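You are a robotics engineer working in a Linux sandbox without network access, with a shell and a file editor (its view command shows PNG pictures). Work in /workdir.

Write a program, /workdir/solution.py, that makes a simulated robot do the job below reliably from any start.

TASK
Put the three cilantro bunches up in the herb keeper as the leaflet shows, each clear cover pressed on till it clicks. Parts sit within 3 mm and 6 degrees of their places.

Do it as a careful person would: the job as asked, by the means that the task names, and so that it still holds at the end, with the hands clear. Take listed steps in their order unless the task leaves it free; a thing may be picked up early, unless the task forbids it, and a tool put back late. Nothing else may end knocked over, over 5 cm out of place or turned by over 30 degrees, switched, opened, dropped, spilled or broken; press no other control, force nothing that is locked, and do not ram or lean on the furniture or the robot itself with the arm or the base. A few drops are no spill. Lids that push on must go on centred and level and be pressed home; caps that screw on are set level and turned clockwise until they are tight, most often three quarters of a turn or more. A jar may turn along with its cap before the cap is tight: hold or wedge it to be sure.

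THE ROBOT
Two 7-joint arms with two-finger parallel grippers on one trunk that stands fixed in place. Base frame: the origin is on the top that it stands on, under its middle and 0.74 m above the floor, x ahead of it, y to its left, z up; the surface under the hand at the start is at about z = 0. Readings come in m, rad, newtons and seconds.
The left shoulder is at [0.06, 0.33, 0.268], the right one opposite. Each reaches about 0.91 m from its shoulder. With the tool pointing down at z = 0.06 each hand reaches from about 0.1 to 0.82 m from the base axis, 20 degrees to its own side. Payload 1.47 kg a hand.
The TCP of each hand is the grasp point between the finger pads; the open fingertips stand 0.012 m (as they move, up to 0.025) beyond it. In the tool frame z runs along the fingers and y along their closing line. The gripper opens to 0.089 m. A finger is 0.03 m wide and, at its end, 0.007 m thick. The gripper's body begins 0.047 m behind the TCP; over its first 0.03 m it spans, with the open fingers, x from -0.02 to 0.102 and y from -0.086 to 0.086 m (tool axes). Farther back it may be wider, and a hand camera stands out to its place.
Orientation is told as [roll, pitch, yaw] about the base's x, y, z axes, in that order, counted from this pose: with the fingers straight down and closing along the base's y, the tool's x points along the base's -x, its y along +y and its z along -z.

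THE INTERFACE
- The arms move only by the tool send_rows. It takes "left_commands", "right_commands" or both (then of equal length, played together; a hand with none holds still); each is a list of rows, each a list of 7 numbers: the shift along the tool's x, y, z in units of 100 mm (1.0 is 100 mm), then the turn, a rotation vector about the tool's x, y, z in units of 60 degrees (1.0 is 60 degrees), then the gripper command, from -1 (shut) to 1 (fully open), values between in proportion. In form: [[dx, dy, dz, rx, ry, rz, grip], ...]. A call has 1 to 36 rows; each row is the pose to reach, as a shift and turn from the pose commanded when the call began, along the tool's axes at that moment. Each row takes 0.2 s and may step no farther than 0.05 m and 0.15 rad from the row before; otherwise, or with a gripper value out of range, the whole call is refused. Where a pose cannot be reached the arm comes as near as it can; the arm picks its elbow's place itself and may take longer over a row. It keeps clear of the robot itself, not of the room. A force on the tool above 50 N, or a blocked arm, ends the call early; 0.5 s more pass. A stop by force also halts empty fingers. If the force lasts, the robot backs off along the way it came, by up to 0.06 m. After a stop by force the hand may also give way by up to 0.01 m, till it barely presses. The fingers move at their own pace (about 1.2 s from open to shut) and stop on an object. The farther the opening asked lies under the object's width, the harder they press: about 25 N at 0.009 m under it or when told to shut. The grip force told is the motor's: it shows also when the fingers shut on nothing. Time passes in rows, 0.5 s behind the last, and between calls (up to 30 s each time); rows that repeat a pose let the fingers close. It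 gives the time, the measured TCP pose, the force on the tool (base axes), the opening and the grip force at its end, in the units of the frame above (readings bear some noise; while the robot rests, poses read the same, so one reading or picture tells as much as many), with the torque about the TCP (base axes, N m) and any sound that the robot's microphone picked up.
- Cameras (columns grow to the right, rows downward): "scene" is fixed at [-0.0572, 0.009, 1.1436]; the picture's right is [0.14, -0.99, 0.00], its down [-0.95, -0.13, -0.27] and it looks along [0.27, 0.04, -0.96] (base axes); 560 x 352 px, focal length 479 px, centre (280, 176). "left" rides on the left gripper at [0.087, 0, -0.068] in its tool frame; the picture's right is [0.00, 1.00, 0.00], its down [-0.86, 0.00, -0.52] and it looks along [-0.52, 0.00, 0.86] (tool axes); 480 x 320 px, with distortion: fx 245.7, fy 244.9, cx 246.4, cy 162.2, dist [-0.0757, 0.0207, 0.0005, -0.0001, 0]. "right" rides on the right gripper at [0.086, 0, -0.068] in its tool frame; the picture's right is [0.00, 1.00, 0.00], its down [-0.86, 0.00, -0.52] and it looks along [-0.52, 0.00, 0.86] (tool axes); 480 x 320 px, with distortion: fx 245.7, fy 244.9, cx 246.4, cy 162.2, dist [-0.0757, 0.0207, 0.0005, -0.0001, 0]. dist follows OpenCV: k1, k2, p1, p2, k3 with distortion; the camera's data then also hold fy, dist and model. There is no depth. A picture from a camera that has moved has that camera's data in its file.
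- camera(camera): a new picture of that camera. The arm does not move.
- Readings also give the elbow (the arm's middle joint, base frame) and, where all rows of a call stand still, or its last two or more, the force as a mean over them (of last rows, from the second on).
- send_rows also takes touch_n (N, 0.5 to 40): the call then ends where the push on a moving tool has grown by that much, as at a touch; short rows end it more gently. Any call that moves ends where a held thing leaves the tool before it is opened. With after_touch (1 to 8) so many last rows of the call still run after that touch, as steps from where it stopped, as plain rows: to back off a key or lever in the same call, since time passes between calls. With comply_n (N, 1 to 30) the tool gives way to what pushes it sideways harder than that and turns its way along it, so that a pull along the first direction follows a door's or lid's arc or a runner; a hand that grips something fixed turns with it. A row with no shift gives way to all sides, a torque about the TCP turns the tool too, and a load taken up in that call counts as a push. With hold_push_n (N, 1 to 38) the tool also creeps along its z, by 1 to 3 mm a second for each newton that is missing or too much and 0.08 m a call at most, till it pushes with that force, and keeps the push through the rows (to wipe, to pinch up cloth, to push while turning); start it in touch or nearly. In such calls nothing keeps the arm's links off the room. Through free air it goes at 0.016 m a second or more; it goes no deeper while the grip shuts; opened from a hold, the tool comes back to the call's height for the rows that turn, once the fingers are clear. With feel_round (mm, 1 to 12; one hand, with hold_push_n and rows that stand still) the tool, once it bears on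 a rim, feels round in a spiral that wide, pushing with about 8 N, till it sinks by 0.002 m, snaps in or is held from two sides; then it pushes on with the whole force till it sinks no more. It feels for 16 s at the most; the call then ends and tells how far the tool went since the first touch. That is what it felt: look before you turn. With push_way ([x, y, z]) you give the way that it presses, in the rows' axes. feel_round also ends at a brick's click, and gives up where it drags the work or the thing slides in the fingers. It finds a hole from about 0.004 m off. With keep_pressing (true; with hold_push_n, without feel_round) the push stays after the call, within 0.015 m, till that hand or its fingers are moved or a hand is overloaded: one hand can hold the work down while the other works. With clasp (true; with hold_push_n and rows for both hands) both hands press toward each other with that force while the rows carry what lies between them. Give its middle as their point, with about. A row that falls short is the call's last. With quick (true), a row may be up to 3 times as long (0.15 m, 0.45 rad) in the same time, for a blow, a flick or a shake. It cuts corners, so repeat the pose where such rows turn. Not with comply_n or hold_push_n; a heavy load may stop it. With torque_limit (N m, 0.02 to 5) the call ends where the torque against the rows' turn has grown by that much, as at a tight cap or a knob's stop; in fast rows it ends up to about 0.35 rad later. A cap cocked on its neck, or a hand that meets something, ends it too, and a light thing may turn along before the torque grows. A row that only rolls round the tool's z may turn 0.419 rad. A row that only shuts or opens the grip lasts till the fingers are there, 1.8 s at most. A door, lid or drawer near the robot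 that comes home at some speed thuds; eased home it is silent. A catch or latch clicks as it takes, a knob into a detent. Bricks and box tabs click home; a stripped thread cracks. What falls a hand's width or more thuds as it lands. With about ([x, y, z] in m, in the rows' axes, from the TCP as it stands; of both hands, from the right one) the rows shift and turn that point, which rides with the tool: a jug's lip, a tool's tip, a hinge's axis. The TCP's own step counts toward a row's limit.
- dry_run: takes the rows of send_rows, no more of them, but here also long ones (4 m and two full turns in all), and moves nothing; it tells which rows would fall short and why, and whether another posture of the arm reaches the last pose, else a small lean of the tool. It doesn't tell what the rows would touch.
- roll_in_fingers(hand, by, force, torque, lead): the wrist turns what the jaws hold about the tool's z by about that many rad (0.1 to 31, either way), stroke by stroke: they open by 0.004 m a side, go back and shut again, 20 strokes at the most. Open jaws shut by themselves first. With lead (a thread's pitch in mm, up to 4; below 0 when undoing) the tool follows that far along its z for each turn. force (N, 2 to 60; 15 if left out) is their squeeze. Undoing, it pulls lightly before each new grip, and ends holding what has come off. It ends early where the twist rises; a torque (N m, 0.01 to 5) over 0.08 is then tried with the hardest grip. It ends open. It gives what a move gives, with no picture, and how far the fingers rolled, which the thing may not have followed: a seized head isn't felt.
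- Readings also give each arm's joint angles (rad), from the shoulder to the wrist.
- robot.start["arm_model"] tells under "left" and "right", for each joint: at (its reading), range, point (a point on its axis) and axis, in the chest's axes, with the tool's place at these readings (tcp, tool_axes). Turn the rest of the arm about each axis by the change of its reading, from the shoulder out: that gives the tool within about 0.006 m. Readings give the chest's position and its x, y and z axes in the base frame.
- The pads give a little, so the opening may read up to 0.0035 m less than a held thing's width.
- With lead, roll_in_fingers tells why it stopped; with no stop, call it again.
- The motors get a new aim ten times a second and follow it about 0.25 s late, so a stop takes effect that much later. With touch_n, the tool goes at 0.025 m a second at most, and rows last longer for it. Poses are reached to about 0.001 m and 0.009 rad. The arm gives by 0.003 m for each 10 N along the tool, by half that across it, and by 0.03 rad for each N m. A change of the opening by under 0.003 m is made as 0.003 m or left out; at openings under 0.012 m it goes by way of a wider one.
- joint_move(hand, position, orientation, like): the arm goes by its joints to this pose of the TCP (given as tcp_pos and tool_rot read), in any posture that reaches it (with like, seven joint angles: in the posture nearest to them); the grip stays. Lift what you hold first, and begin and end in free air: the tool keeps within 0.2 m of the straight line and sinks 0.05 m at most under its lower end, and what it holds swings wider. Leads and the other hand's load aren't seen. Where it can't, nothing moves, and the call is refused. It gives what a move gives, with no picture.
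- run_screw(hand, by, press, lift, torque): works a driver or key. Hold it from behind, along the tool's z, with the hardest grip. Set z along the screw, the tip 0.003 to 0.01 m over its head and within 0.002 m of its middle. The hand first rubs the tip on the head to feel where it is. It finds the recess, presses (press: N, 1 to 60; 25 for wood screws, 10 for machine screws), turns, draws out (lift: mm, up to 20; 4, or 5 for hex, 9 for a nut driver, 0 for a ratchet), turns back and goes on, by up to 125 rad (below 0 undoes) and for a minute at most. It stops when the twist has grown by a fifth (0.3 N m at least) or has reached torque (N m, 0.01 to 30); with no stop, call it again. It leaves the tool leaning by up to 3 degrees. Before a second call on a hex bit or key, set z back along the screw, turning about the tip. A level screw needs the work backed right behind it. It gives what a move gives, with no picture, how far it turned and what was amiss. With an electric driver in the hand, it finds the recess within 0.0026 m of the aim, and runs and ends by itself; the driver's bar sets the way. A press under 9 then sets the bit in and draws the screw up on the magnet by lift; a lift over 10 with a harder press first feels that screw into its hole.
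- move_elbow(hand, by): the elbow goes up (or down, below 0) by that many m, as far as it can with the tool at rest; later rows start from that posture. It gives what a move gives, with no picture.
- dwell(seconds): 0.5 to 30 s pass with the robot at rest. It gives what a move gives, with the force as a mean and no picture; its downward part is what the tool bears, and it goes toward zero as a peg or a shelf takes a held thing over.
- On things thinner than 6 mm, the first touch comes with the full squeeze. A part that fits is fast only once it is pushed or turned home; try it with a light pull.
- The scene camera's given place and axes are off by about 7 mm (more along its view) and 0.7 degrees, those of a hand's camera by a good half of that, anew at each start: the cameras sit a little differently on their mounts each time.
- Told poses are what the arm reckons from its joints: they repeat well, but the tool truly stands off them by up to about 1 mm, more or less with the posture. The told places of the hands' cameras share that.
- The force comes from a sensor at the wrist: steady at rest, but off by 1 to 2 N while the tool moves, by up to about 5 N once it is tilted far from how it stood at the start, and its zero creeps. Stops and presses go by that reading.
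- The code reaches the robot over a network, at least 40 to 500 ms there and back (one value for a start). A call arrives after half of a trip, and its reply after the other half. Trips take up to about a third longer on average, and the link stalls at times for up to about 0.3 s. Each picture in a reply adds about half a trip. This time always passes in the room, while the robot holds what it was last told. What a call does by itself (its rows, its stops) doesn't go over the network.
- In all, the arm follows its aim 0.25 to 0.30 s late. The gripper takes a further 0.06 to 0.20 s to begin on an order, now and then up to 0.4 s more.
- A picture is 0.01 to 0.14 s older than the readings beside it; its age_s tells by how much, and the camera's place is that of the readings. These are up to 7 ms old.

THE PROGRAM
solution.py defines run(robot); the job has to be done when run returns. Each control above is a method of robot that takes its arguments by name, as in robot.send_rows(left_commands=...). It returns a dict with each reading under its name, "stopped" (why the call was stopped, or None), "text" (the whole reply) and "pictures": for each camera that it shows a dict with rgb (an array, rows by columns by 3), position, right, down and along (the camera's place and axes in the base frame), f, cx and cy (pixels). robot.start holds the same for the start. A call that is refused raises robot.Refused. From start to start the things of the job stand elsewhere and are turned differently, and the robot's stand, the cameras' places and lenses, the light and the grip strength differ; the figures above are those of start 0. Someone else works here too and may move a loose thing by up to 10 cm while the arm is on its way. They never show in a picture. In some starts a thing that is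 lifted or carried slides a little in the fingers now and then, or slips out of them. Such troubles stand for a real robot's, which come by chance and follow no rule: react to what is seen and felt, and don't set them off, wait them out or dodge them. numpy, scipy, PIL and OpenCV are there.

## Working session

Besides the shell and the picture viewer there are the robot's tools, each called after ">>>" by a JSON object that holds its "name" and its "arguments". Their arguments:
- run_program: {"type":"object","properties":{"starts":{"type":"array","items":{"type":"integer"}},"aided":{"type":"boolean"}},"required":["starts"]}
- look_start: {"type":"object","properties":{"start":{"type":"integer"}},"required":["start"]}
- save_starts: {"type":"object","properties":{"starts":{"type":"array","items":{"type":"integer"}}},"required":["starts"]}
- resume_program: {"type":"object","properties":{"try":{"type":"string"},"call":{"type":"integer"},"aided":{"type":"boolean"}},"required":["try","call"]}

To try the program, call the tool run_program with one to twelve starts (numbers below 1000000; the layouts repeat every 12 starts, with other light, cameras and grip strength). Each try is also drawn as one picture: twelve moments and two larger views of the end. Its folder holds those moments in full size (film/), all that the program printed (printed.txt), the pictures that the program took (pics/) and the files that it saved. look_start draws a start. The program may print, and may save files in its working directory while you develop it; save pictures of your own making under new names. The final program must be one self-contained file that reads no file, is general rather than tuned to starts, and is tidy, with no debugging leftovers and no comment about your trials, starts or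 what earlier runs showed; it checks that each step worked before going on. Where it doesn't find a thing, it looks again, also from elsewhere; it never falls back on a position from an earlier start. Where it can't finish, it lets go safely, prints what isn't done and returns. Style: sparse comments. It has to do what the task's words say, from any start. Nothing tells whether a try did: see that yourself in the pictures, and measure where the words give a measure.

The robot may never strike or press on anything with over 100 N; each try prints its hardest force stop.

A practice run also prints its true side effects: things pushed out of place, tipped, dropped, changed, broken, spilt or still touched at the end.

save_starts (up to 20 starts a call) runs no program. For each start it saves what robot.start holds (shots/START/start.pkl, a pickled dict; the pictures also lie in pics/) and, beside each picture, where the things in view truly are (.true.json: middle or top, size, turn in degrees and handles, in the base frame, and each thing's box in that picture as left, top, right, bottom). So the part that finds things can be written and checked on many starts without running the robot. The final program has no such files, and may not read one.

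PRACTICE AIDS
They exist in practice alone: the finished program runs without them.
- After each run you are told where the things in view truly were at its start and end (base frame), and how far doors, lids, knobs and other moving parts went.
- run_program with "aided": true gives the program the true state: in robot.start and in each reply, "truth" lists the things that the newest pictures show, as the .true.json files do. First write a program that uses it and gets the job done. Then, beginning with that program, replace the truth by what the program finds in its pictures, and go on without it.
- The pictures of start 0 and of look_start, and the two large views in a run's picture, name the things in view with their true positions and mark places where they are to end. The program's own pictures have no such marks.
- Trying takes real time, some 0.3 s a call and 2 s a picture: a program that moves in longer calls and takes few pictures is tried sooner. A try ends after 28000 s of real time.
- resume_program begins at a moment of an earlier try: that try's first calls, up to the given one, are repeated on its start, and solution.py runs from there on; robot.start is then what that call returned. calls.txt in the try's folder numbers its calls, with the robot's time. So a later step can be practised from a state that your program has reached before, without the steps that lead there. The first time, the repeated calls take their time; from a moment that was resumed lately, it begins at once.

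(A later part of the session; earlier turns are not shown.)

```bash
cd /workdir; ls; wc -l src/*.py; cat mk.sh; cat ed.py
```

```text
__pycache__
cposes.pkl
dev.py
dev_tail.py
dev_world.py
e1.py
e2.py
e3.py
e4.py
e5.py
e6.py
e7.py
e8.py
ed.py
exp1.py
fin_truth.py
held.py
js.pkl
k0.py
kin0.py
kin1.py
lg.sh
lib0.py
log.txt
mk.sh
mont.py
o1.txt
o2.txt
o3.txt
o4.txt
ov.py
p1.py
p2.py
p3.py
parts0.pkl
parts1.pkl
parts2.pkl
parts5.pkl
parts7.pkl
parts8.pkl
pics
poses.pkl
prof.py
rect.py
runs
shots
sim.py
solution.py
src
src_v1
src_v3
src_v4
src_v5
src_v6
src_v7
src_v8
st.sh
standing.pkl
start0
t.py
t1.py
t10.py
t11.py
t12.py
t2.py
t3.py
t4.py
t5.py
t6.py
t7.py
t8.py
t9.py
trace.py
v
x1.py
x2.py
    82 src/a_head.py
   283 src/b_kin.py
   117 src/c_arm.py
   266 src/d_view.py
   162 src/e_keeper.py
   351 src/f_shapes.py
   227 src/g_plan.py
   130 src/h_scene.py
   530 src/i_job.py
  2148 total
#!/bin/sh
cd /workdir; cat src/*.py dev_tail.py $1 > solution.py; python3 -m py_compile solution.py
def rep(f,a,b,n=1):
    s=open('src/'+f).read();assert s.count(a)==n,(f,s.count(a),a[:60]);open('src/'+f,'w').write(s.replace(a,b))
def between(f,a,b,new):
    s=open('src/'+f).read();i=s.index(a);j=s.index(b,i) if b else len(s);open('src/'+f,'w').write(s[:i]+new+s[j:])
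```

```bash
cd /workdir; cat src/a_head.py src/b_kin.py src/c_arm.py
```

```text
"""Puts three cilantro bunches up in the herb keeper: cups, stem holders, bunches, covers."""
import heapq
from functools import lru_cache

import cv2
import numpy as np
from scipy import ndimage
from scipy.spatial.transform import Rotation

X, Y, Z = np.eye(3)
DOWN = np.diag([-1.0, 1.0, -1.0])
MIRROR = np.diag([1.0, -1.0, 1.0])
SIDES = ("left", "right")


class Trouble(Exception):
    """A step did not work out; near is where to look for what it was about."""

    def __init__(self, message, near=None):
        super().__init__(message)
        self.near = near


def norm(v):
    return np.sqrt(np.einsum("...i,...i", v, v))


def unit(v):
    return v / np.maximum(norm(v), 1e-12)[..., None]


def turn(rotvec):
    return Rotation.from_rotvec(rotvec).as_matrix()


def rotvec(R):
    return Rotation.from_matrix(R).as_rotvec()


def roll_pitch_yaw(R):
    yaw = np.arctan2(R[1, 0], R[0, 0])
    rest = rot_z(-yaw) @ R
    return [float(np.arctan2(-rest[1, 2], rest[1, 1])), float(np.arctan2(-rest[2, 0], rest[0, 0])), float(yaw)]


def axis_turn(angle, i, j):
    angle = np.asarray(angle, float)
    R = np.zeros(angle.shape + (3, 3))
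    R[..., 3 - i - j, 3 - i - j] = 1
    R[..., i, i] = R[..., j, j] = np.cos(angle)
    R[..., j, i] = np.sin(angle)
    R[..., i, j] = -R[..., j, i]
    return R


def rot_z(angle):
    return axis_turn(angle, 0, 1)


def rot_y(angle):
    return axis_turn(angle, 2, 0)


def heading(angle):
    return np.stack([np.cos(angle), np.sin(angle), 0 * angle], -1)


def angle_between(a, b):
    return np.arccos(np.clip((a * b).sum(-1), -1, 1))


def swing(a, b):
    """The shortest turn that takes direction a to b."""
    return turn(unit(np.cross(a, b)) * angle_between(a, b))


def frame_about(axis, x=None):
    """Axes (as columns) whose z is the given one and whose x is near the given one."""
    x = unit(np.cross(Z if abs(axis[2]) < 0.7 else X, axis) if x is None else x - (x @ axis) * axis)
    return np.stack([x, np.cross(axis, x), axis], -1)


# ---------------------------------------------------------------- arm model

SHOULDER = np.array([0.06, -0.33, 0.268])
LINK_STEPS = np.array([[0, 0, 0], [0, 0, 0], [0, 0, .293], [.0525, 0, 0], [-.0775, 0, .3425],
                       [0, 0, 0], [-.076, 0, .097]])
TOOL_LENGTH = 0.1498
TOOL_TURN = np.diag([-1.0, -1.0, 1.0])
JOINT_LOW = np.array([-3.054, -2.024, -3.054, -0.052, -3.054, -1.658, -3.054])
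JOINT_HIGH = np.array([3.054, 2.059, 3.054, 3.159, 3.054, 3.106, 3.054])
FULL_OPENING = 0.0888
LOWEST_ELBOW = 0.34  # the controller lifts an elbow that is asked to be lower
ELBOW_ROOM = 0.03  # and lets it drift a little
LINK_CAPSULES = [  # frame, ends, radius; of the right arm, the left one is its mirror image
    (0, (0, 0, -.22), (0, 0, -.10), .052), (0, (0, -.015, -.03), (0, .07, 0), .053),
    (1, (0, .07, .05), (0, .07, .125), .05), (1, (0, 0, .12), (0, 0, .19), .05),
    (2, (.025, .01, -.05), (.0525, .015, 0), .049), (2, (.0525, -.025, 0), (.0525, -.065, 0), .05),
    (3, (-.04, -.068, .04), (-.0775, -.068, .075), .047), (3, (-.0775, -.005, .075), (-.0775, 0, .19), .045),
    (4, (0, -.03, -.125), (0, -.06, -.04), .037),
    (5, (0, -.055, 0), (0, .015, 0), .043), (5, (-.076, 0, -.022), (-.076, 0, .09), .043)]


def capsule_balls(a, b, radius, step):
    count = int(np.ceil(norm(np.subtract(b, a)) / step)) + 1
    return np.c_[np.linspace(a, b, count), np.full(count, radius)]


LINK_BALLS = np.vstack([capsule_balls(a, b, r, 0.042) for _, a, b, r in LINK_CAPSULES])
LINK_FRAME = np.concatenate([[f] * len(capsule_balls(a, b, r, 0.042)) for f, a, b, r in LINK_CAPSULES])


def finger_tip(opening):
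    """How far the fingertips stand beyond the TCP."""
    return np.sqrt(0.055 ** 2 - (0.0355 - (FULL_OPENING - opening) / 2) ** 2) - 0.030


@lru_cache(maxsize=256)
def hand_balls(opening, fine=False):
    """Balls (x, y, z, radius) in the tool frame that cover fingers, body and camera."""
    tip = finger_tip(opening)
    if fine:
        finger = [(x, r, -back, r) for back, r in ((.004, .004), (.012, .004), (.02, .0045), (.03, .006))
                  for x in np.linspace(r - .015, .015 - r, 4)]
        finger += [(x, out, -back, r) for out, back, r in ((.01, .041, .01), (.018, .051, .01), (.028, .063, .012))
                   for x in (-.006, .006)]
    else:
        finger = [(x, .004, -back, .009) for back in (.007, .025) for x in (-.008, .008)]
        finger += [(0, .012, -.043, .016), (0, .026, -.061, .017)]
    finger = np.array(finger) + [0, opening / 2, tip, 0]
    half = np.vstack([finger, [(0, 0.4 * opening + .032, -.06, .017), (0, .036, -.08, .018), (0, .02, -.068, .021)]])
    body = [(0, 0, -.068, .021), (-.006, 0, -.128, .046), (.052, 0, -.1, .014), (.084, 0, -.085, .02),
            (.086, 0, -.069, .015)]
    body += [(.032 * x - .006, .032 * y, -.095, .014) for x, y, _ in heading(np.radians(np.arange(0, 360, 36)))]
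    return np.vstack([half, half * [1, -1, 1, 1], body])


def link_frames(side, q):
    """Origins and axes of the seven links and of the tool, for any number of postures."""
    q = np.asarray(q, float)
    origin, R = SHOULDER + np.zeros(q.shape[:-1] + (3,)), np.eye(3)
    origins, axes = [], []
    for j in range(7):
        origin = origin + R @ LINK_STEPS[j]
        R = R @ (rot_y if j % 2 else rot_z)(q[..., j])
        origins.append(origin)
        axes.append(R)
    origins = np.stack(origins + [origin + R[..., 2] * TOOL_LENGTH], -2)
    axes = np.stack(axes + [R @ TOOL_TURN], -3)
    if side == "left":
        return origins @ MIRROR, MIRROR @ axes @ MIRROR
    return origins, axes


def tool_pose(side, q):
    origins, axes = link_frames(side, q)
    return origins[..., 7, :], axes[..., 7, :, :]


def link_points(side, origins, axes):
    local = LINK_BALLS[:, :3] @ (MIRROR if side == "left" else np.eye(3))
    return origins[..., LINK_FRAME, :] + (axes[..., LINK_FRAME, :, :] * local[:, None, :]).sum(-1)


def tool_points(p, R, balls):
    return p[..., None, :] + balls[:, :3] @ np.swapaxes(R, -1, -2)


def within_limits(q, margin):
    return ((q > JOINT_LOW + margin) & (q < JOINT_HIGH - margin)).all(-1)


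def all_postures(side, p, R, steps=48):
    """Closed-form solutions for a tool pose, over a sweep of the last joint."""
    if side == "left":
        p, R = p @ MIRROR, MIRROR @ R @ MIRROR
    q7 = np.linspace(-2.85, 2.85, steps)
    R6 = R @ TOOL_TURN @ rot_z(-q7)
    wrist = p - TOOL_LENGTH * R[:, 2] - R6 @ LINK_STEPS[6] - SHOULDER
    reach, way = norm(wrist), unit(wrist)
    upper, fore = LINK_STEPS[2] + LINK_STEPS[3], LINK_STEPS[4]
    found = []
    with np.errstate(invalid="ignore", divide="ignore"):
        bend = (reach ** 2 - upper @ upper - fore @ fore) / (2 * norm(upper) * norm(fore))
        q4 = angle_between(unit(upper), unit(fore)) + np.arccos(bend)
        along = (upper[0] * np.sin(q4) + upper[2] * np.cos(q4) + fore[2]) / reach
        lean = (R6[..., 1] * way).sum(-1)
        u = R6[..., 1] - lean[:, None] * way
        a = -along * lean / norm(u)
        b = np.sqrt(1 - along ** 2 - a ** 2)
        for swivel in (1, -1):
            z4 = along[:, None] * way + a[:, None] * unit(u) + swivel * b[:, None] * np.cross(way, unit(u))
            y4 = unit(np.cross(way, z4))
            R4 = np.stack([np.cross(y4, z4), y4, z4], -1)
            S, W = R4 @ rot_y(-q4), np.swapaxes(R4, 1, 2) @ R6
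            q5 = np.arctan2(-W[:, 0, 1], W[:, 1, 1])
            q6 = (np.arctan2(-W[:, 2, 0], W[:, 2, 2]) + 2.4) % (2 * np.pi) - 2.4
            for s in (1, -1):
                found.append(np.stack([np.arctan2(s * S[:, 1, 2], s * S[:, 0, 2]), s * np.arccos(S[:, 2, 2]),
                                       np.arctan2(s * S[:, 2, 1], -s * S[:, 2, 0]), q4, q5, q6, q7], -1))
    found = np.vstack(found)
    wrist_over = (np.abs(found[:, 4]) > 1.7) & (found[:, 5] < 0.4)
    return found[within_limits(found, 0.18) & ~wrist_over]


def jacobian(side, origins, axes):
    spin = np.stack([axes[..., j, :, 1] if j % 2 else axes[..., j, :, 2] * (-1 if side == "left" else 1)
                     for j in range(7)], -2)
    shift = np.cross(spin, origins[..., 7:, :] - origins[..., :7, :])
    return np.swapaxes(np.concatenate([shift, 0.3 * spin], -1), -1, -2)


def follow(side, q, p, R):
    """The postures that the arm slides into from q when rows take the tool to a nearby pose; nan if none."""
    q = np.array(q, float)
    for _ in range(14):
        origins, axes = link_frames(side, q)
        miss = np.concatenate([p - origins[..., 7, :], 0.3 * rotvec(R @ np.swapaxes(axes[..., 7, :, :], -1, -2))], -1)
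        size = norm(miss)[..., None]
        if size.max() < 2e-4:
            break
        J = jacobian(side, origins, axes)
        step = miss * np.minimum(1, 0.025 / np.maximum(size, 1e-9))
        Jt = np.swapaxes(J, -1, -2)
        q += (Jt @ np.linalg.solve(J @ Jt + 1e-4 * np.eye(6), step[..., None]))[..., 0]
    return np.where(size < 1e-3, q, np.nan)


def awkwardness(q):
    """How far postures are from the usual ones: elbow up, shoulder and wrist not turned over."""
    return (np.maximum(np.abs(q[..., [0, 2, 4]]) - 1.5, 0) ** 2).sum(-1)


def self_gap(links, hand, radii):
    """Least gap between parts of one arm that can meet."""
    def gap(a, ra, b, rb):
        square = (a * a).sum(-1)[..., :, None] + (b * b).sum(-1)[..., None, :] - 2 * a @ np.swapaxes(b, -1, -2)
        return (np.sqrt(np.maximum(square, 0)) - ra[:, None] - rb).min((-1, -2))

    def group(low, high):
        pick = (LINK_FRAME >= low) & (LINK_FRAME <= high)
        return links[..., pick, :], LINK_BALLS[pick, 3]

    return np.minimum(gap(*group(0, 1), *group(4, 5)), gap(*group(0, 3), hand, radii))


# ---------------------------------------------------------------- obstacles

def corner_distance(a, b):
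    """Signed distance from a body, given those from two of its faces that meet at a right angle."""
    return np.sqrt(np.maximum(a, 0) ** 2 + np.maximum(b, 0) ** 2) + np.minimum(np.maximum(a, b), 0)


class Box:
    def __init__(self, centre, R, half):
        self.centre, self.R, self.half = np.array(centre, float), R, np.array(half, float)

    def distance(self, points):
        out = np.abs((points - self.centre) @ self.R) - self.half
        deepest = np.maximum(np.maximum(out[..., 0], out[..., 1]), out[..., 2])
        return norm(np.maximum(out, 0)) + np.minimum(deepest, 0)


class Rod:
    """A cylinder with flat ends."""

    def __init__(self, a, b, radius):
        a, b = np.array(a, float), np.array(b, float)
        self.centre, self.axis, self.half, self.radius = (a + b) / 2, unit(b - a), norm(b - a) / 2, radius

    def distance(self, points):
        d = points - self.centre
        along = d @ self.axis
        side = np.sqrt(np.maximum(np.einsum("...i,...i", d, d) - along ** 2, 0)) - self.radius
        return corner_distance(side, np.abs(along) - self.half)


class Balls:
    def __init__(self, centres, radii):
        self.centres, self.radii = centres, radii

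    def distance(self, points):
        square = (points * points).sum(-1)[..., None] + (self.centres ** 2).sum(-1) - 2 * points @ self.centres.T
        return (np.sqrt(np.maximum(square, 0)) - self.radii).min(-1)


def clearance(obstacles, points, radii):
    gap = np.full(points.shape[:-2], 1.0)
    for obstacle in obstacles:
        gap = np.minimum(gap, (obstacle.distance(points) - radii).min(-1))
    return gap


class Space:
    """What one arm, with its hand as given by balls, has to keep clear of; fences are for the hand alone."""

    def __init__(self, side, obstacles, balls, fences=()):
        self.side, self.obstacles, self.balls, self.fences = side, obstacles, balls, list(fences)

    def all_gaps(self, q):
        """Clearances of the links (also from the arm itself) and of the hand, one for each obstacle."""
        origins, axes = link_frames(self.side, q)
        links = link_points(self.side, origins, axes)
        hand = tool_points(origins[..., 7, :], axes[..., 7, :, :], self.balls)
        radii = LINK_BALLS[:, 3] + np.where((LINK_FRAME == 2) | (LINK_FRAME == 3), ELBOW_ROOM, 0)
        arm = [clearance([obstacle], links[..., 4:, :], radii[4:]) for obstacle in self.obstacles]
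        arm += [self_gap(links, hand, self.balls[:, 3]) - 0.028, origins[..., 3, 2] - LOWEST_ELBOW,
                origins[..., 7, 0] - 0.03, 0.7 - origins[..., 7, 2]]  # the tool stays in front, and not overhead
        # with a level tool on a straight wrist, joint_move may choose another posture than the one asked for
        arm.append(0.15 * np.maximum(-0.25 - axes[..., 7, 2, 2], q[..., 5] - 0.75))
        hand = [clearance([obstacle], hand, self.balls[:, 3]) for obstacle in self.obstacles + self.fences]
        return np.array(arm), np.array(hand)

    def arm_gap(self, q):
        return self.all_gaps(q)[0].min(0)

    def gap(self, q):
        return np.concatenate(self.all_gaps(q)).min(0)

    def passable(self, a, b, margin=0.022):
        """Whether the straight way in joint space is free; near its ends it may be as tight as they are."""
        length = np.abs(b - a).max()
        share = np.linspace(0, 1, int(length / 0.03) + 3)
        gap = np.concatenate(self.all_gaps(a + share[:, None] * (b - a)))
        ends = np.minimum(gap[:, :1] + 0.04 * length * share, gap[:, -1:] + 0.04 * length * (1 - share)) - 0.002
        return bool((gap >= np.minimum(margin, ends)).all())

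    def route(self, start, goal, spreads):
        """Postures to pass on a free way from start to goal, or None. Detours are drawn with these spreads."""
        if self.passable(start, goal):
            return [goal]
        rng = np.random.default_rng(0)
        trees = [[(start, None)], [(goal, None)]]
        for spread in spreads:
            trial = start + rng.uniform(-0.1, 1.1, (200, 1)) * (goal - start) + rng.normal(0, spread, (200, 7))
            trial = trial[within_limits(trial, 0.2)]
            trial = trial[self.gap(trial) > 0.035]
            for q in trial[np.argsort(norm(trial - start) + norm(trial - goal))][:45]:
                joined = []
                for tree in trees:
                    near = np.argsort([norm(node[0] - q) for node in tree])[:2]
                    parent = next((tree[i] for i in near if self.passable(tree[i][0], q)), None)
                    if parent is not None:
                        tree.append((q, parent))
                        joined.append(tree[-1])
                if len(joined) == 2:
                    return self.shorten(self.branch(joined[0])[::-1] + self.branch(joined[1])[1:])
        return None

    @staticmethod
    def branch(node):
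        postures = []
        while node is not None:
            postures.append(node[0])
            node = node[1]
        return postures

    def shorten(self, way):
        kept, i = [], 0
        while i < len(way) - 1:
            i = next((j for j in range(len(way) - 1, i + 1, -1) if self.passable(way[i], way[j])), i + 1)
            kept.append(way[i])
        return kept


# ---------------------------------------------------------------- moving an arm

class Arm:
    def __init__(self, robot, side):
        self.robot, self.side, self.outward = robot, side, 1 if side == "left" else -1
        self.grip, self.snags = None, []
        self.read(robot.start)
        self.aim = (self.p, self.R)
        self.asked = self.opening
        self.lens = Lens(robot.start["pictures"][side], self.p, self.R)

    def read(self, reply):
        self.reply = reply
        self.p = np.array(reply[self.side + "_tcp_pos"])
        self.R = Rotation.from_euler("xyz", reply[self.side + "_tool_rot"]).as_matrix() @ DOWN
        self.q = np.array(reply[self.side + "_joint angles"])
        self.opening = reply[self.side + "_opening"]
        self.force = np.array(reply[self.side + "_contact_force"])
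        self.squeeze = reply[self.side + "_grasp_force"]
        if self.grip and self.opening < self.asked + 0.001:
            lost, self.grip, self.aim = self.grip.part(self.p, self.R), None, (self.p, self.R)
            raise Trouble(f"the {lost.kind.name} slipped out of the fingers", lost.centre)
        return reply

    def balls(self, fine=False):
        return np.vstack([hand_balls(self.opening, fine)] + ([self.grip.load()] if self.grip else []))

    def picture(self):
        return self.robot.camera(camera=self.side)["pictures"][self.side]

    def links(self, q=None):
        return np.c_[link_points(self.side, *link_frames(self.side, self.q if q is None else q)), LINK_BALLS[:, 3]]

    def body(self, q=None):
        """The arm with what it holds as an obstacle, as it stands or in the given posture."""
        links, hand = self.links(q), self.balls()
        centres = tool_points(*tool_pose(self.side, self.q if q is None else q), hand)
        return Balls(np.vstack([links[:, :3], centres]), np.r_[links[:, 3], hand[:, 3]] + 0.01)

    def send(self, rows, **options):
        grip = float(np.clip(2 * self.asked / FULL_OPENING - 1, -1, 1))
        rows = [[*map(float, row), grip] for row in rows]
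        try:
            return self.read(self.robot.send_rows(**{self.side + "_commands": rows}, **options))
        except self.robot.Refused as refusal:
            raise Trouble(f"a move was refused: {refusal}") from refusal

    def move(self, p, R=None, step=0.03, **options):
        """A straight move of the tool; returns why it stopped, if it did."""
        p0, R0 = self.aim
        R = R0 if R is None else R
        shift, spin = (p - p0) @ R0, rotvec(R0.T @ R)
        count = int(np.clip(np.ceil(max(norm(shift) / step, norm(spin) / 0.1)), 1, 36))
        row = np.r_[shift * 10, spin * 3 / np.pi]
        stopped = self.send([row * k / count for k in range(1, count + 1)], **options)["stopped"]
        self.aim = (self.p, self.R) if stopped or set(options) - {"touch_n"} else (p, R)
        return stopped

    def creep(self, p, R=None):
        """Goes slowly to p, or till something is felt; returns how far above p the tool ends."""
        for stop in np.linspace(self.aim[0], p, int(norm(p - self.aim[0]) / 0.05) + 2)[1:]:
            if self.move(stop, R, step=0.0015, touch_n=3.5):
                break
        return self.p[2] - p[2]

    def push_down(self, force, rows=10, **options):
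        """Presses straight down; returns whether that made a click."""
        reply = self.send(np.zeros((rows, 6)), hold_push_n=force, push_way=(-Z @ self.R).tolist(), **options)
        self.aim = (self.p, self.R)
        log("push", force, options, self.p, self.force, reply["text"])
        return "snap" in reply["text"] or "click" in reply["text"]

    def set_opening(self, opening):
        self.asked = float(np.clip(opening, 0, FULL_OPENING))
        self.send([np.zeros(6)])

    def shut_on(self, grip):
        """Closes the fingers on a part; if it isn't between them, opens them again and returns False."""
        opening, kind = self.asked, grip.held.kind
        self.set_opening(grip.width + 0.006)
        self.set_opening(grip.width - kind.pinch)
        log("shut", self.opening, self.squeeze, self.force)
        if not self.asked + 0.0012 < self.opening < grip.width + 0.004:
            self.set_opening(opening)
            return False
        self.grip = grip
        return True

    def let_go(self, put):
        """Opens the fingers and draws them back."""
        self.grip = None
        self.set_opening(put.opening)
        self.move(self.p + put.end - put.p, step=0.015)

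    def joint_step(self, q):
        p, R = tool_pose(self.side, q)
        self.read(self.robot.joint_move(hand=self.side, position=p.tolist(), orientation=roll_pitch_yaw(R @ DOWN.T),
                                        like=q.tolist()))
        self.aim = (self.p, self.R) if self.reply["stopped"] else (p, R)
        if self.reply["stopped"]:
            raise Trouble("the arm was stopped on its way: " + self.reply["stopped"], self.p)

    def joint_line(self, q, depth=0):
        """Goes straight in joint space, in pieces that are short enough for joint_move; False if it ends elsewhere."""
        way = tool_pose(self.side, np.linspace(self.q, q, 15))[0]
        bow = norm(np.cross(way - way[0], unit(way[-1] - way[0]))).max()
        stray = max(bow, norm(way - (way[0] + way[-1]) / 2).max() - norm(way[-1] - way[0]) / 2)
        short = np.abs(q - self.q).max() < 1.6 and stray < 0.12 and way[:, 2].min() > way[[0, -1], 2].min() - 0.03
        if short or depth >= 4:
            try:
                self.joint_step(q)
                return np.abs(self.q - q).max() < 0.3
            except self.robot.Refused:
                log("refused", depth, self.q, q)
        return depth < 4 and self.joint_line((self.q + q) / 2, depth + 1) and self.joint_line(q, depth + 1)
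```

```bash
cd /workdir; cat src/g_plan.py src/h_scene.py
```

```text
# ---------------------------------------------------------------- planning grasps

CLUTTER_TOP = 0.135  # no loose part reaches higher
ROLLS = np.radians(np.arange(0, 360, 10))


class Grip:
    """A part as it sits between the fingers, in the tool frame."""

    def __init__(self, held, width, cost=0.0):
        self.held, self.width, self.cost = held, width, cost

    def tool_poses(self, part, rolls):
        R = frame_about(part.axis) @ rot_z(rolls) @ frame_about(self.held.axis, Y).T
        return part.centre - R @ self.held.centre, R

    def nearest_pose(self, part, R):
        """The tool pose for having the part there that is turned least from R."""
        R = swing(R @ self.held.axis, part.axis) @ R
        return part.centre - R @ self.held.centre, R

    def part(self, p, R):
        return Part(self.held.kind, p + R @ self.held.centre, R @ self.held.axis)

    def drop(self, top):
        """How far above its seat the part has to be let go for the fingers to stay above top."""
        kind = self.held.kind
        fingers = hand_balls(self.width, True)
        fingers = fingers[clearance(self.held.rods(), fingers[:, None, :3], fingers[:, 3:]) < 0.012]
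        reach = ((fingers[:, :3] - self.held.centre) @ self.held.axis - fingers[:, 3]).min()
        return max(top + 0.002 - kind.seat - reach, 0) if kind in (HOLDER, BUNCH) else 0.0

    def load(self):
        skin = self.held.skin()
        return np.c_[skin, np.zeros(len(skin))]


def list_grips(kind):
    """Grips that leave the hand clear of the part, the surest first. Lean is the tool's angle to the part's axis."""
    grips = []
    for rank, (height, width) in enumerate(kind.holds):
        hand = hand_balls(width + 0.004, fine=True)
        for lean in np.radians([0] + [way * a for a in (15, 30, 45, 55, 65, 75, 90, 105, 120, 135, 150) for way in (1, -1)]):
            axis = np.array([np.sin(lean), 0, -np.cos(lean)])
            for depth in (0.017, 0.012, 0.008, 0.005):
                held = Part(kind, (finger_tip(width) - depth) * Z - height * axis, axis)
                margin = np.where(hand[:, 2] > -0.02, 0.0, 0.005)
                if clearance(held.rods(), hand[:, :3], hand[:, 3] + margin) > 0:
                    cost = 0.3 * rank + 0.7 * (abs(lean) - kind.lean) ** 2 + (0.017 - depth) ** 2 * 8000
                    cost += 0.25 * (lean > 0.6)  # the camera would not see the lower end
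                    grips.append(Grip(held, width, cost))
    return sorted(grips, key=lambda grip: grip.cost)


def near(obstacles, point, reach):
    return [obstacle for obstacle in obstacles if obstacle.distance(point[None])[0] < reach]


def hand_gaps(obstacles, p, R, balls):
    """Clearance of the hand; its body, which is known less well than the fingers, is taken to be larger."""
    return clearance(obstacles, tool_points(p, R, balls), balls[:, 3] + np.where(balls[:, 2] < -0.04, 0.004, 0))


def straight(a, b):
    return np.linspace(a, b, int(norm(b - a) / 0.035) + 2)[1:]


def tightness(gap, wanted):
    return np.maximum(1 - gap / wanted, 0) ** 2


def lowest(p, R, balls):
    return (tool_points(p, R, balls)[..., 2] - balls[:, 3]).min(-1)


def best_postures(arm, space, R, stops):
    """Postures at the first stop from which the tool can go straight through the others, and their costs."""
    first = all_postures(arm.side, stops[0], R, 36)
    gap = np.minimum(space.arm_gap(first), 0.05) if len(first) else np.zeros(0)
    cost = 0.12 * norm(first - arm.q) + 0.1 * np.abs(first[:, 1] - 0.2) + tightness(gap, 0.05)
    keep = np.argsort(cost + 99 * (gap < 0.012))[:min(24, (gap >= 0.012).sum())]
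    first, gap, q = first[keep], gap[keep], first[keep]
    for p in np.vstack([straight(a, b) for a, b in zip(stops, stops[1:])] + [np.zeros((0, 3))]):
        if not len(q):
            break
        after = follow(arm.side, q, p, R)
        keep = within_limits(after, 0.15) & (np.abs(after - q).max(-1) < 0.35)
        first, q = first[keep], after[keep]
        gap = np.minimum(gap[keep], space.arm_gap(q)) if len(q) else gap[keep]
    first, gap = first[gap > 0.01], gap[gap > 0.01]
    cost = 0.12 * norm(first - arm.q) + 1.5 * tightness(gap, 0.045) + tightness(np.abs(np.sin(first[:, 5])), 0.3)
    cost += 0.08 * awkwardness(first)
    return first[np.argsort(cost)], np.sort(cost)


class Approach:
    """The tool, turned as R, goes from start to p and on to end; postures are those that the arm may start in."""

    def __init__(self, cost, postures, R, start, p, end, opening):
        self.cost, self.postures, self.R, self.opening = cost, postures, R, opening
        self.start, self.p, self.end = start, p, end


def passes(obstacles, a, b, R, balls):
    return hand_gaps(obstacles, np.linspace(a, b, int(norm(b - a) / 0.012) + 2), R, balls).min() > 0.0005


def back_off(obstacles, p, R, balls):
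    """A place behind p on the tool's axis, above all loose parts if that can be."""
    needed = (CLUTTER_TOP - lowest(p, R, balls)) / max(-R[2, 2], 0.3)
    for length in np.unique(np.clip([needed, 0.7 * needed, 0], 0.06, 0.15))[::-1]:
        start = p - length * R[:, 2]
        if hand_gaps(obstacles, start, R, balls) > 0.006 and passes(obstacles, p, start, R, balls):
            return start
    return None


class Moves:
    """The ways for an arm to have a part at some pose in some grip: one for each roll about the part's axis."""

    def __init__(self, arm, others, part, grip):
        self.arm, self.others, self.part, self.grip = arm, others, part, grip
        self.close_by = near(others, part.centre, 0.35)
        p, R = grip.tool_poses(part, ROLLS)
        usable = (R[:, 2, 2] < 0.05) & (np.abs(R[:, 2, 1]) < 0.6)
        self.p, self.R = p[usable], R[usable]
        self.costs = (0.25 * angle_between(self.R[:, :, 0], arm.R[:, 0]) / np.pi + 0.3 * (1 + self.R[:, 2, 2])
                      + 3 * self.R[:, 2, 1] ** 2)
        for p, R in arm.snags:
            self.costs[(norm(self.p - p) < 0.015) & ((self.R * R).sum((1, 2)) > 2.85)] += 2.0

    def gaps(self, opening, obstacles):
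        gaps, open_ = np.full(len(self.p), -1.0), np.isfinite(self.costs)
        if open_.any():
            gaps[open_] = hand_gaps(obstacles, self.p[open_], self.R[open_], hand_balls(opening, True))
        return gaps

    def bound(self):
        return self.costs.min(initial=np.inf)

    def best(self):
        space = Space(self.arm.side, self.others, hand_balls(0.07))
        best, found = None, 0
        for i in np.argsort(self.costs):
            if not np.isfinite(self.costs[i]) or found == 4 or (best and self.costs[i] + 0.15 >= best.cost):
                break
            reachable = all_postures(self.arm.side, self.p[i], self.R[i], 24)
            stops = len(reachable) and space.arm_gap(reachable).max() > 0.008 and self.stops(i)
            postures, extra = best_postures(self.arm, space, self.R[i], stops) if stops else ((), ())
            found += len(extra) > 0
            if len(extra) and (best is None or self.costs[i] + extra[0] < best.cost):
                best = Approach(self.costs[i] + extra[0], postures, self.R[i], *stops, self.openings[i])
        return best


class Pick(Moves):
    """Going to a part along the tool's axis and lifting it."""

    def __init__(self, arm, others, part, grip):
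        super().__init__(arm, others, part, grip)
        around = near(self.close_by, part.centre, 0.22)
        shut = self.gaps(grip.width, around)
        self.costs[shut < 0.001] = np.inf
        openings = np.minimum(grip.width + np.array([0.024, 0.016, 0.010]), FULL_OPENING)
        gaps = np.array([np.minimum(shut, self.gaps(opening, around + part.rods())) for opening in openings])
        costs = np.where(gaps > 0.001, 1.5 * tightness(gaps, 0.009), np.inf)
        self.openings, self.costs = openings[costs.argmin(0)], self.costs + costs.min(0)

    def stops(self, i):
        p, R = self.p[i], self.R[i]
        start = back_off(self.close_by + self.part.rods(), p, R, hand_balls(self.openings[i], True))
        if start is None:
            return None
        balls = np.vstack([hand_balls(self.grip.width, True), self.grip.load() - [0, 0, 0, 0.008]])
        rise = np.clip(CLUTTER_TOP + 0.008 - lowest(p, R, balls), 0.04, 0.15)
        in_the_way = [solid for solid in self.close_by if hand_gaps([solid], p, R, balls) > 0.0005]
        ways = [Z] + [unit(Z + lean * a) for lean in (0.4, 0.9) for a in (-R[:, 2], *directions([90], 45))]
        for end in [p + length * way for length in (rise, 0.06) for way in ways]:
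            if hand_gaps(self.close_by, end, R, balls) > 0.012 and passes(in_the_way, p, end, R, balls):
                return start, p, end
        return None


class Put(Moves):
    """Lowering a held part to its goal from a height of lead above it, and drawing back."""

    def __init__(self, arm, others, goal, grip, lead):
        super().__init__(arm, others, goal, grip)
        self.lead, self.opening = lead, min(grip.width + 0.014, FULL_OPENING)
        self.openings = np.full(len(self.p), self.opening)
        around = near(self.close_by, goal.centre, 0.22)
        gaps = np.minimum(self.gaps(grip.width + 0.003, around), self.gaps(self.opening, around))
        if goal.kind is COVER:  # it starts off centre, over the leaning bunch
            gaps = np.minimum(gaps, hand_gaps(around, self.p + 0.075 * Z, self.R, hand_balls(grip.width)) - 0.008)
        self.costs += np.where(gaps > 0.0005, 1.5 * tightness(gaps, 0.012), np.inf)

    def stops(self, i):
        p, R = self.p[i], self.R[i]
        start = p + self.lead * Z
        end = back_off(self.close_by, p, R, hand_balls(self.opening, True))
        free = end is not None and passes(self.close_by, p, start, R, hand_balls(self.grip.width + 0.003, True))
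        return (start, p, end) if free else None


def plan_transfer(arm, part, obstacles, put_for, limit=8.0):
    """The best (cost, grip, pick, put) under a limit for taking a part to a goal; put_for gives a grip's Put."""
    queue = [(grip.cost + 0.5, k, grip, None, None) for k, grip in enumerate(GRIPS[part.kind])]
    best, tried = None, 0
    while queue and queue[0][0] < (best[0] - 0.5 if best else limit) and tried < (5 if best else 30):
        _, k, grip, pick, put = heapq.heappop(queue)
        if pick is None:
            pick = Pick(arm, obstacles, part, grip)
            if pick.bound() < limit:
                put = put_for(grip)
                heapq.heappush(queue, (grip.cost + pick.bound() + put.bound(), k, grip, pick, put))
            continue
        tried += 1
        pick = pick.best()
        put = pick and put.best()
        if put and grip.cost + pick.cost + put.cost < (best[0] if best else limit):
            best = (grip.cost + pick.cost + put.cost, grip, pick, put)
    return best


GRIPS = {kind: list_grips(kind) for kind in KINDS}


# ---------------------------------------------------------------- what is where

UNSEEN_EDGES, UNSEEN_ROOM = (0.42, -0.48), Box((1.25, 0, 0), np.eye(3), (1, 2, 0.29))  # kept clear of at first


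def table(top=0.0):
    return Box((0, 0, top - 0.5), np.eye(3), (2, 2, 0.5))


class Scene:
    """All that is known of the table. Each slot lists the kinds of the parts that are put up in it."""

    def __init__(self, scene_eye):
        self.scene_eye, self.keeper, self.lost_at = scene_eye, None, None
        self.edges, self.easel = UNSEEN_EDGES, UNSEEN_ROOM
        self.loose, self.boards, self.rails = [], [], []
        self.slots, self.clicked = [[], [], []], set()

    def measure_room(self, views, margin):
        self.easel = Easel(views, margin)
        self.edges = table_edge(views, 1), table_edge(views, -1)
        log("room", self.easel.pose, self.easel.met, np.array(self.edges))

    def measure_boards(self, views):
        y = self.keeper.pose[1]
        herbs = find_board(views, HERB_BOARD, (y - 0.42, y - 0.15))
        self.boards = [find_board(views, CUP_BOARD, (y + 0.15, y + 0.42)), herbs]
        self.rails = [Box(herbs.centre - 0.107 * herbs.R[:, 0], herbs.R, (0.007, 0.112, 0.022))]

    def wall(self, margin=0.0):
        return Box((0, self.edges[1] + margin - 0.5, 0), np.eye(3), (2, 0.5, 2))

    def fixtures(self):
        left, level = self.edges[0], np.eye(3)
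        return [self.wall(), Box((0, left + 0.502, COUNTER_TOP - 0.018), level, (2, 0.5, 0.02)),
                Box((0, left + 0.58, 0), level, (2, 0.5, COUNTER_TOP + 0.11)),
                Rod((0, 0, 0), (0, 0, 0.25), 0.08), Rod((0, 0, 0.1), (-0.13, 0, 1.1), 0.05),
                Balls(self.scene_eye[None], 0.09), self.easel] + self.rails + ([self.keeper.box()] if self.keeper else [])

    def goal(self, kind, slot, keeper=None):
        return Part(kind, (keeper or self.keeper).socket(slot) + kind.seat * Z, Z)

    def put_up(self):
        return [self.goal(kind, slot) for slot, kinds in enumerate(self.slots) for kind in kinds]

    def part_solids(self, without=None):
        return [rod for part in self.loose + self.put_up() if part is not without for rod in part.rods()]

    def solids(self, without=None):
        return [table()] + self.boards + self.fixtures() + self.part_solids(without)

    def loose_parts(self, kind):
        return [part for part in self.loose if part.kind is kind]

    def open_slots(self, kind):
        return [slot for slot in range(3) if len(self.slots[slot]) == KINDS.index(kind)]

    def top(self, slot):
        return max([BASE_TOP] + [kind.seat + kind.high for kind in self.slots[slot]])

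    def missing(self, *kinds):
        return 3 * len(kinds) - sum(part.kind in kinds for part in self.loose + self.put_up())

    def remove(self, taken):
        """Notes that a part is taken; round things near it may roll then, and have to be seen anew."""
        self.loose.remove(taken)
        for part in self.loose:
            if part.can_roll() and norm(part.centre - taken.centre) < 0.35:
                part.views = []

    def roll_to_edge(self, part):
        """How far a part that lies on the herb board would have to roll to drop off its far edge."""
        board, middle = self.boards[1], part.middle()
        forward = abs(part.axis @ board.R[:, 1])
        if not part.can_roll() or forward < 0.5 or board.distance(middle * [1, 1, 0]) > 0.02:
            return np.inf
        return (board.half[0] - (middle - board.centre) @ board.R[:, 0]) / forward

    def update(self, views):
        """Checks the loose parts that these views show well, and looks in them for the missing ones."""
        for part in list(self.loose):
            seen = [view for view in best_views(views, part.centre)
                    if norm(view.eye - part.centre) < 0.42 and view.sees(part.skin()).mean() > 0.6]
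            if len(seen) > 1:
                self.loose.remove(part)
                again = confirm(part, seen)
                if again and again.met > part.look.least_met and is_free(again, self.loose):
                    self.loose.append(again)
                else:
                    self.lost_at = part.centre
        for kind in KINDS:
            if self.missing(kind) > 0:
                self.loose += find_parts(kind, views, (0.0, self.edges[1]), (0.88, self.edges[0] + 0.01),
                                         [table(-0.006), self.easel, self.keeper.box()], self.loose + self.put_up(),
                                         self.missing(kind))
        report(self)

    def is_seated(self, kind, slot, views):
        goal = self.goal(kind, slot)
        if kind is BUNCH:
            return leaning_bunch(goal, views).met > 0.22
        if kind is COVER:
            seen = fit_part(goal, views, (3,), spread=(.002, .002, .002, .02, .02), look=STANDING_COVER)
            log("seated", kind.name, seen.met, seen.centre - goal.centre, seen.axis)
            return seen.met > 0.42 and seen.matches(goal, 0.004, 0.07)
        seen = fit_part(goal, views, (3,), spread=(.003, .003, .003, .06, .06))
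        report_part("put", seen)
        log("seated", kind.name, seen.met, colour_match(seen, views), seen.centre - goal.centre, seen.axis)
        return seen.matches(goal, 0.005, 0.12) and (seen.met > 0.38 if kind is CUP else colour_match(seen, views) > 0.25)

    def resting_places(self, part, near):
        """Poses for laying or standing a part where the table or a board is most open."""
        solids = self.fixtures() + self.part_solids(part)
        spots = grid(np.arange(0.2, 0.6, 0.02), np.arange(self.edges[1] + 0.14, self.edges[0] - 0.14, 0.02), [0.0])
        room = np.minimum(clearance(solids, spots[:, None] + 0.02 * Z, 0.0), 0.12)
        for board in self.boards:
            outside = Box(board.centre, board.R, board.half + Z).distance(spots)
            spots[outside < 0, 2] = board.half[2]
            room = np.minimum(room, np.abs(outside) + 0.03)
        score = room - 0.12 * norm(spots - near)
        kind = part.kind
        for _ in range(4):
            spot = spots[score.argmax()]
            score[norm(spots - spot) < 0.08] = -1
            places = [Part(kind, spot + kind.rods[:, 2].max() * Z - (kind.low + kind.high) / 2 * way, way, 0.0)
                      for way in directions([90], 90)]
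            places = ([] if kind is BUNCH else [Part(kind, spot - kind.low * Z, Z, 0.0)]) + places
            yield from (place for place in places if clearance(solids, place.skin(), 0.0) > 0.015)
```

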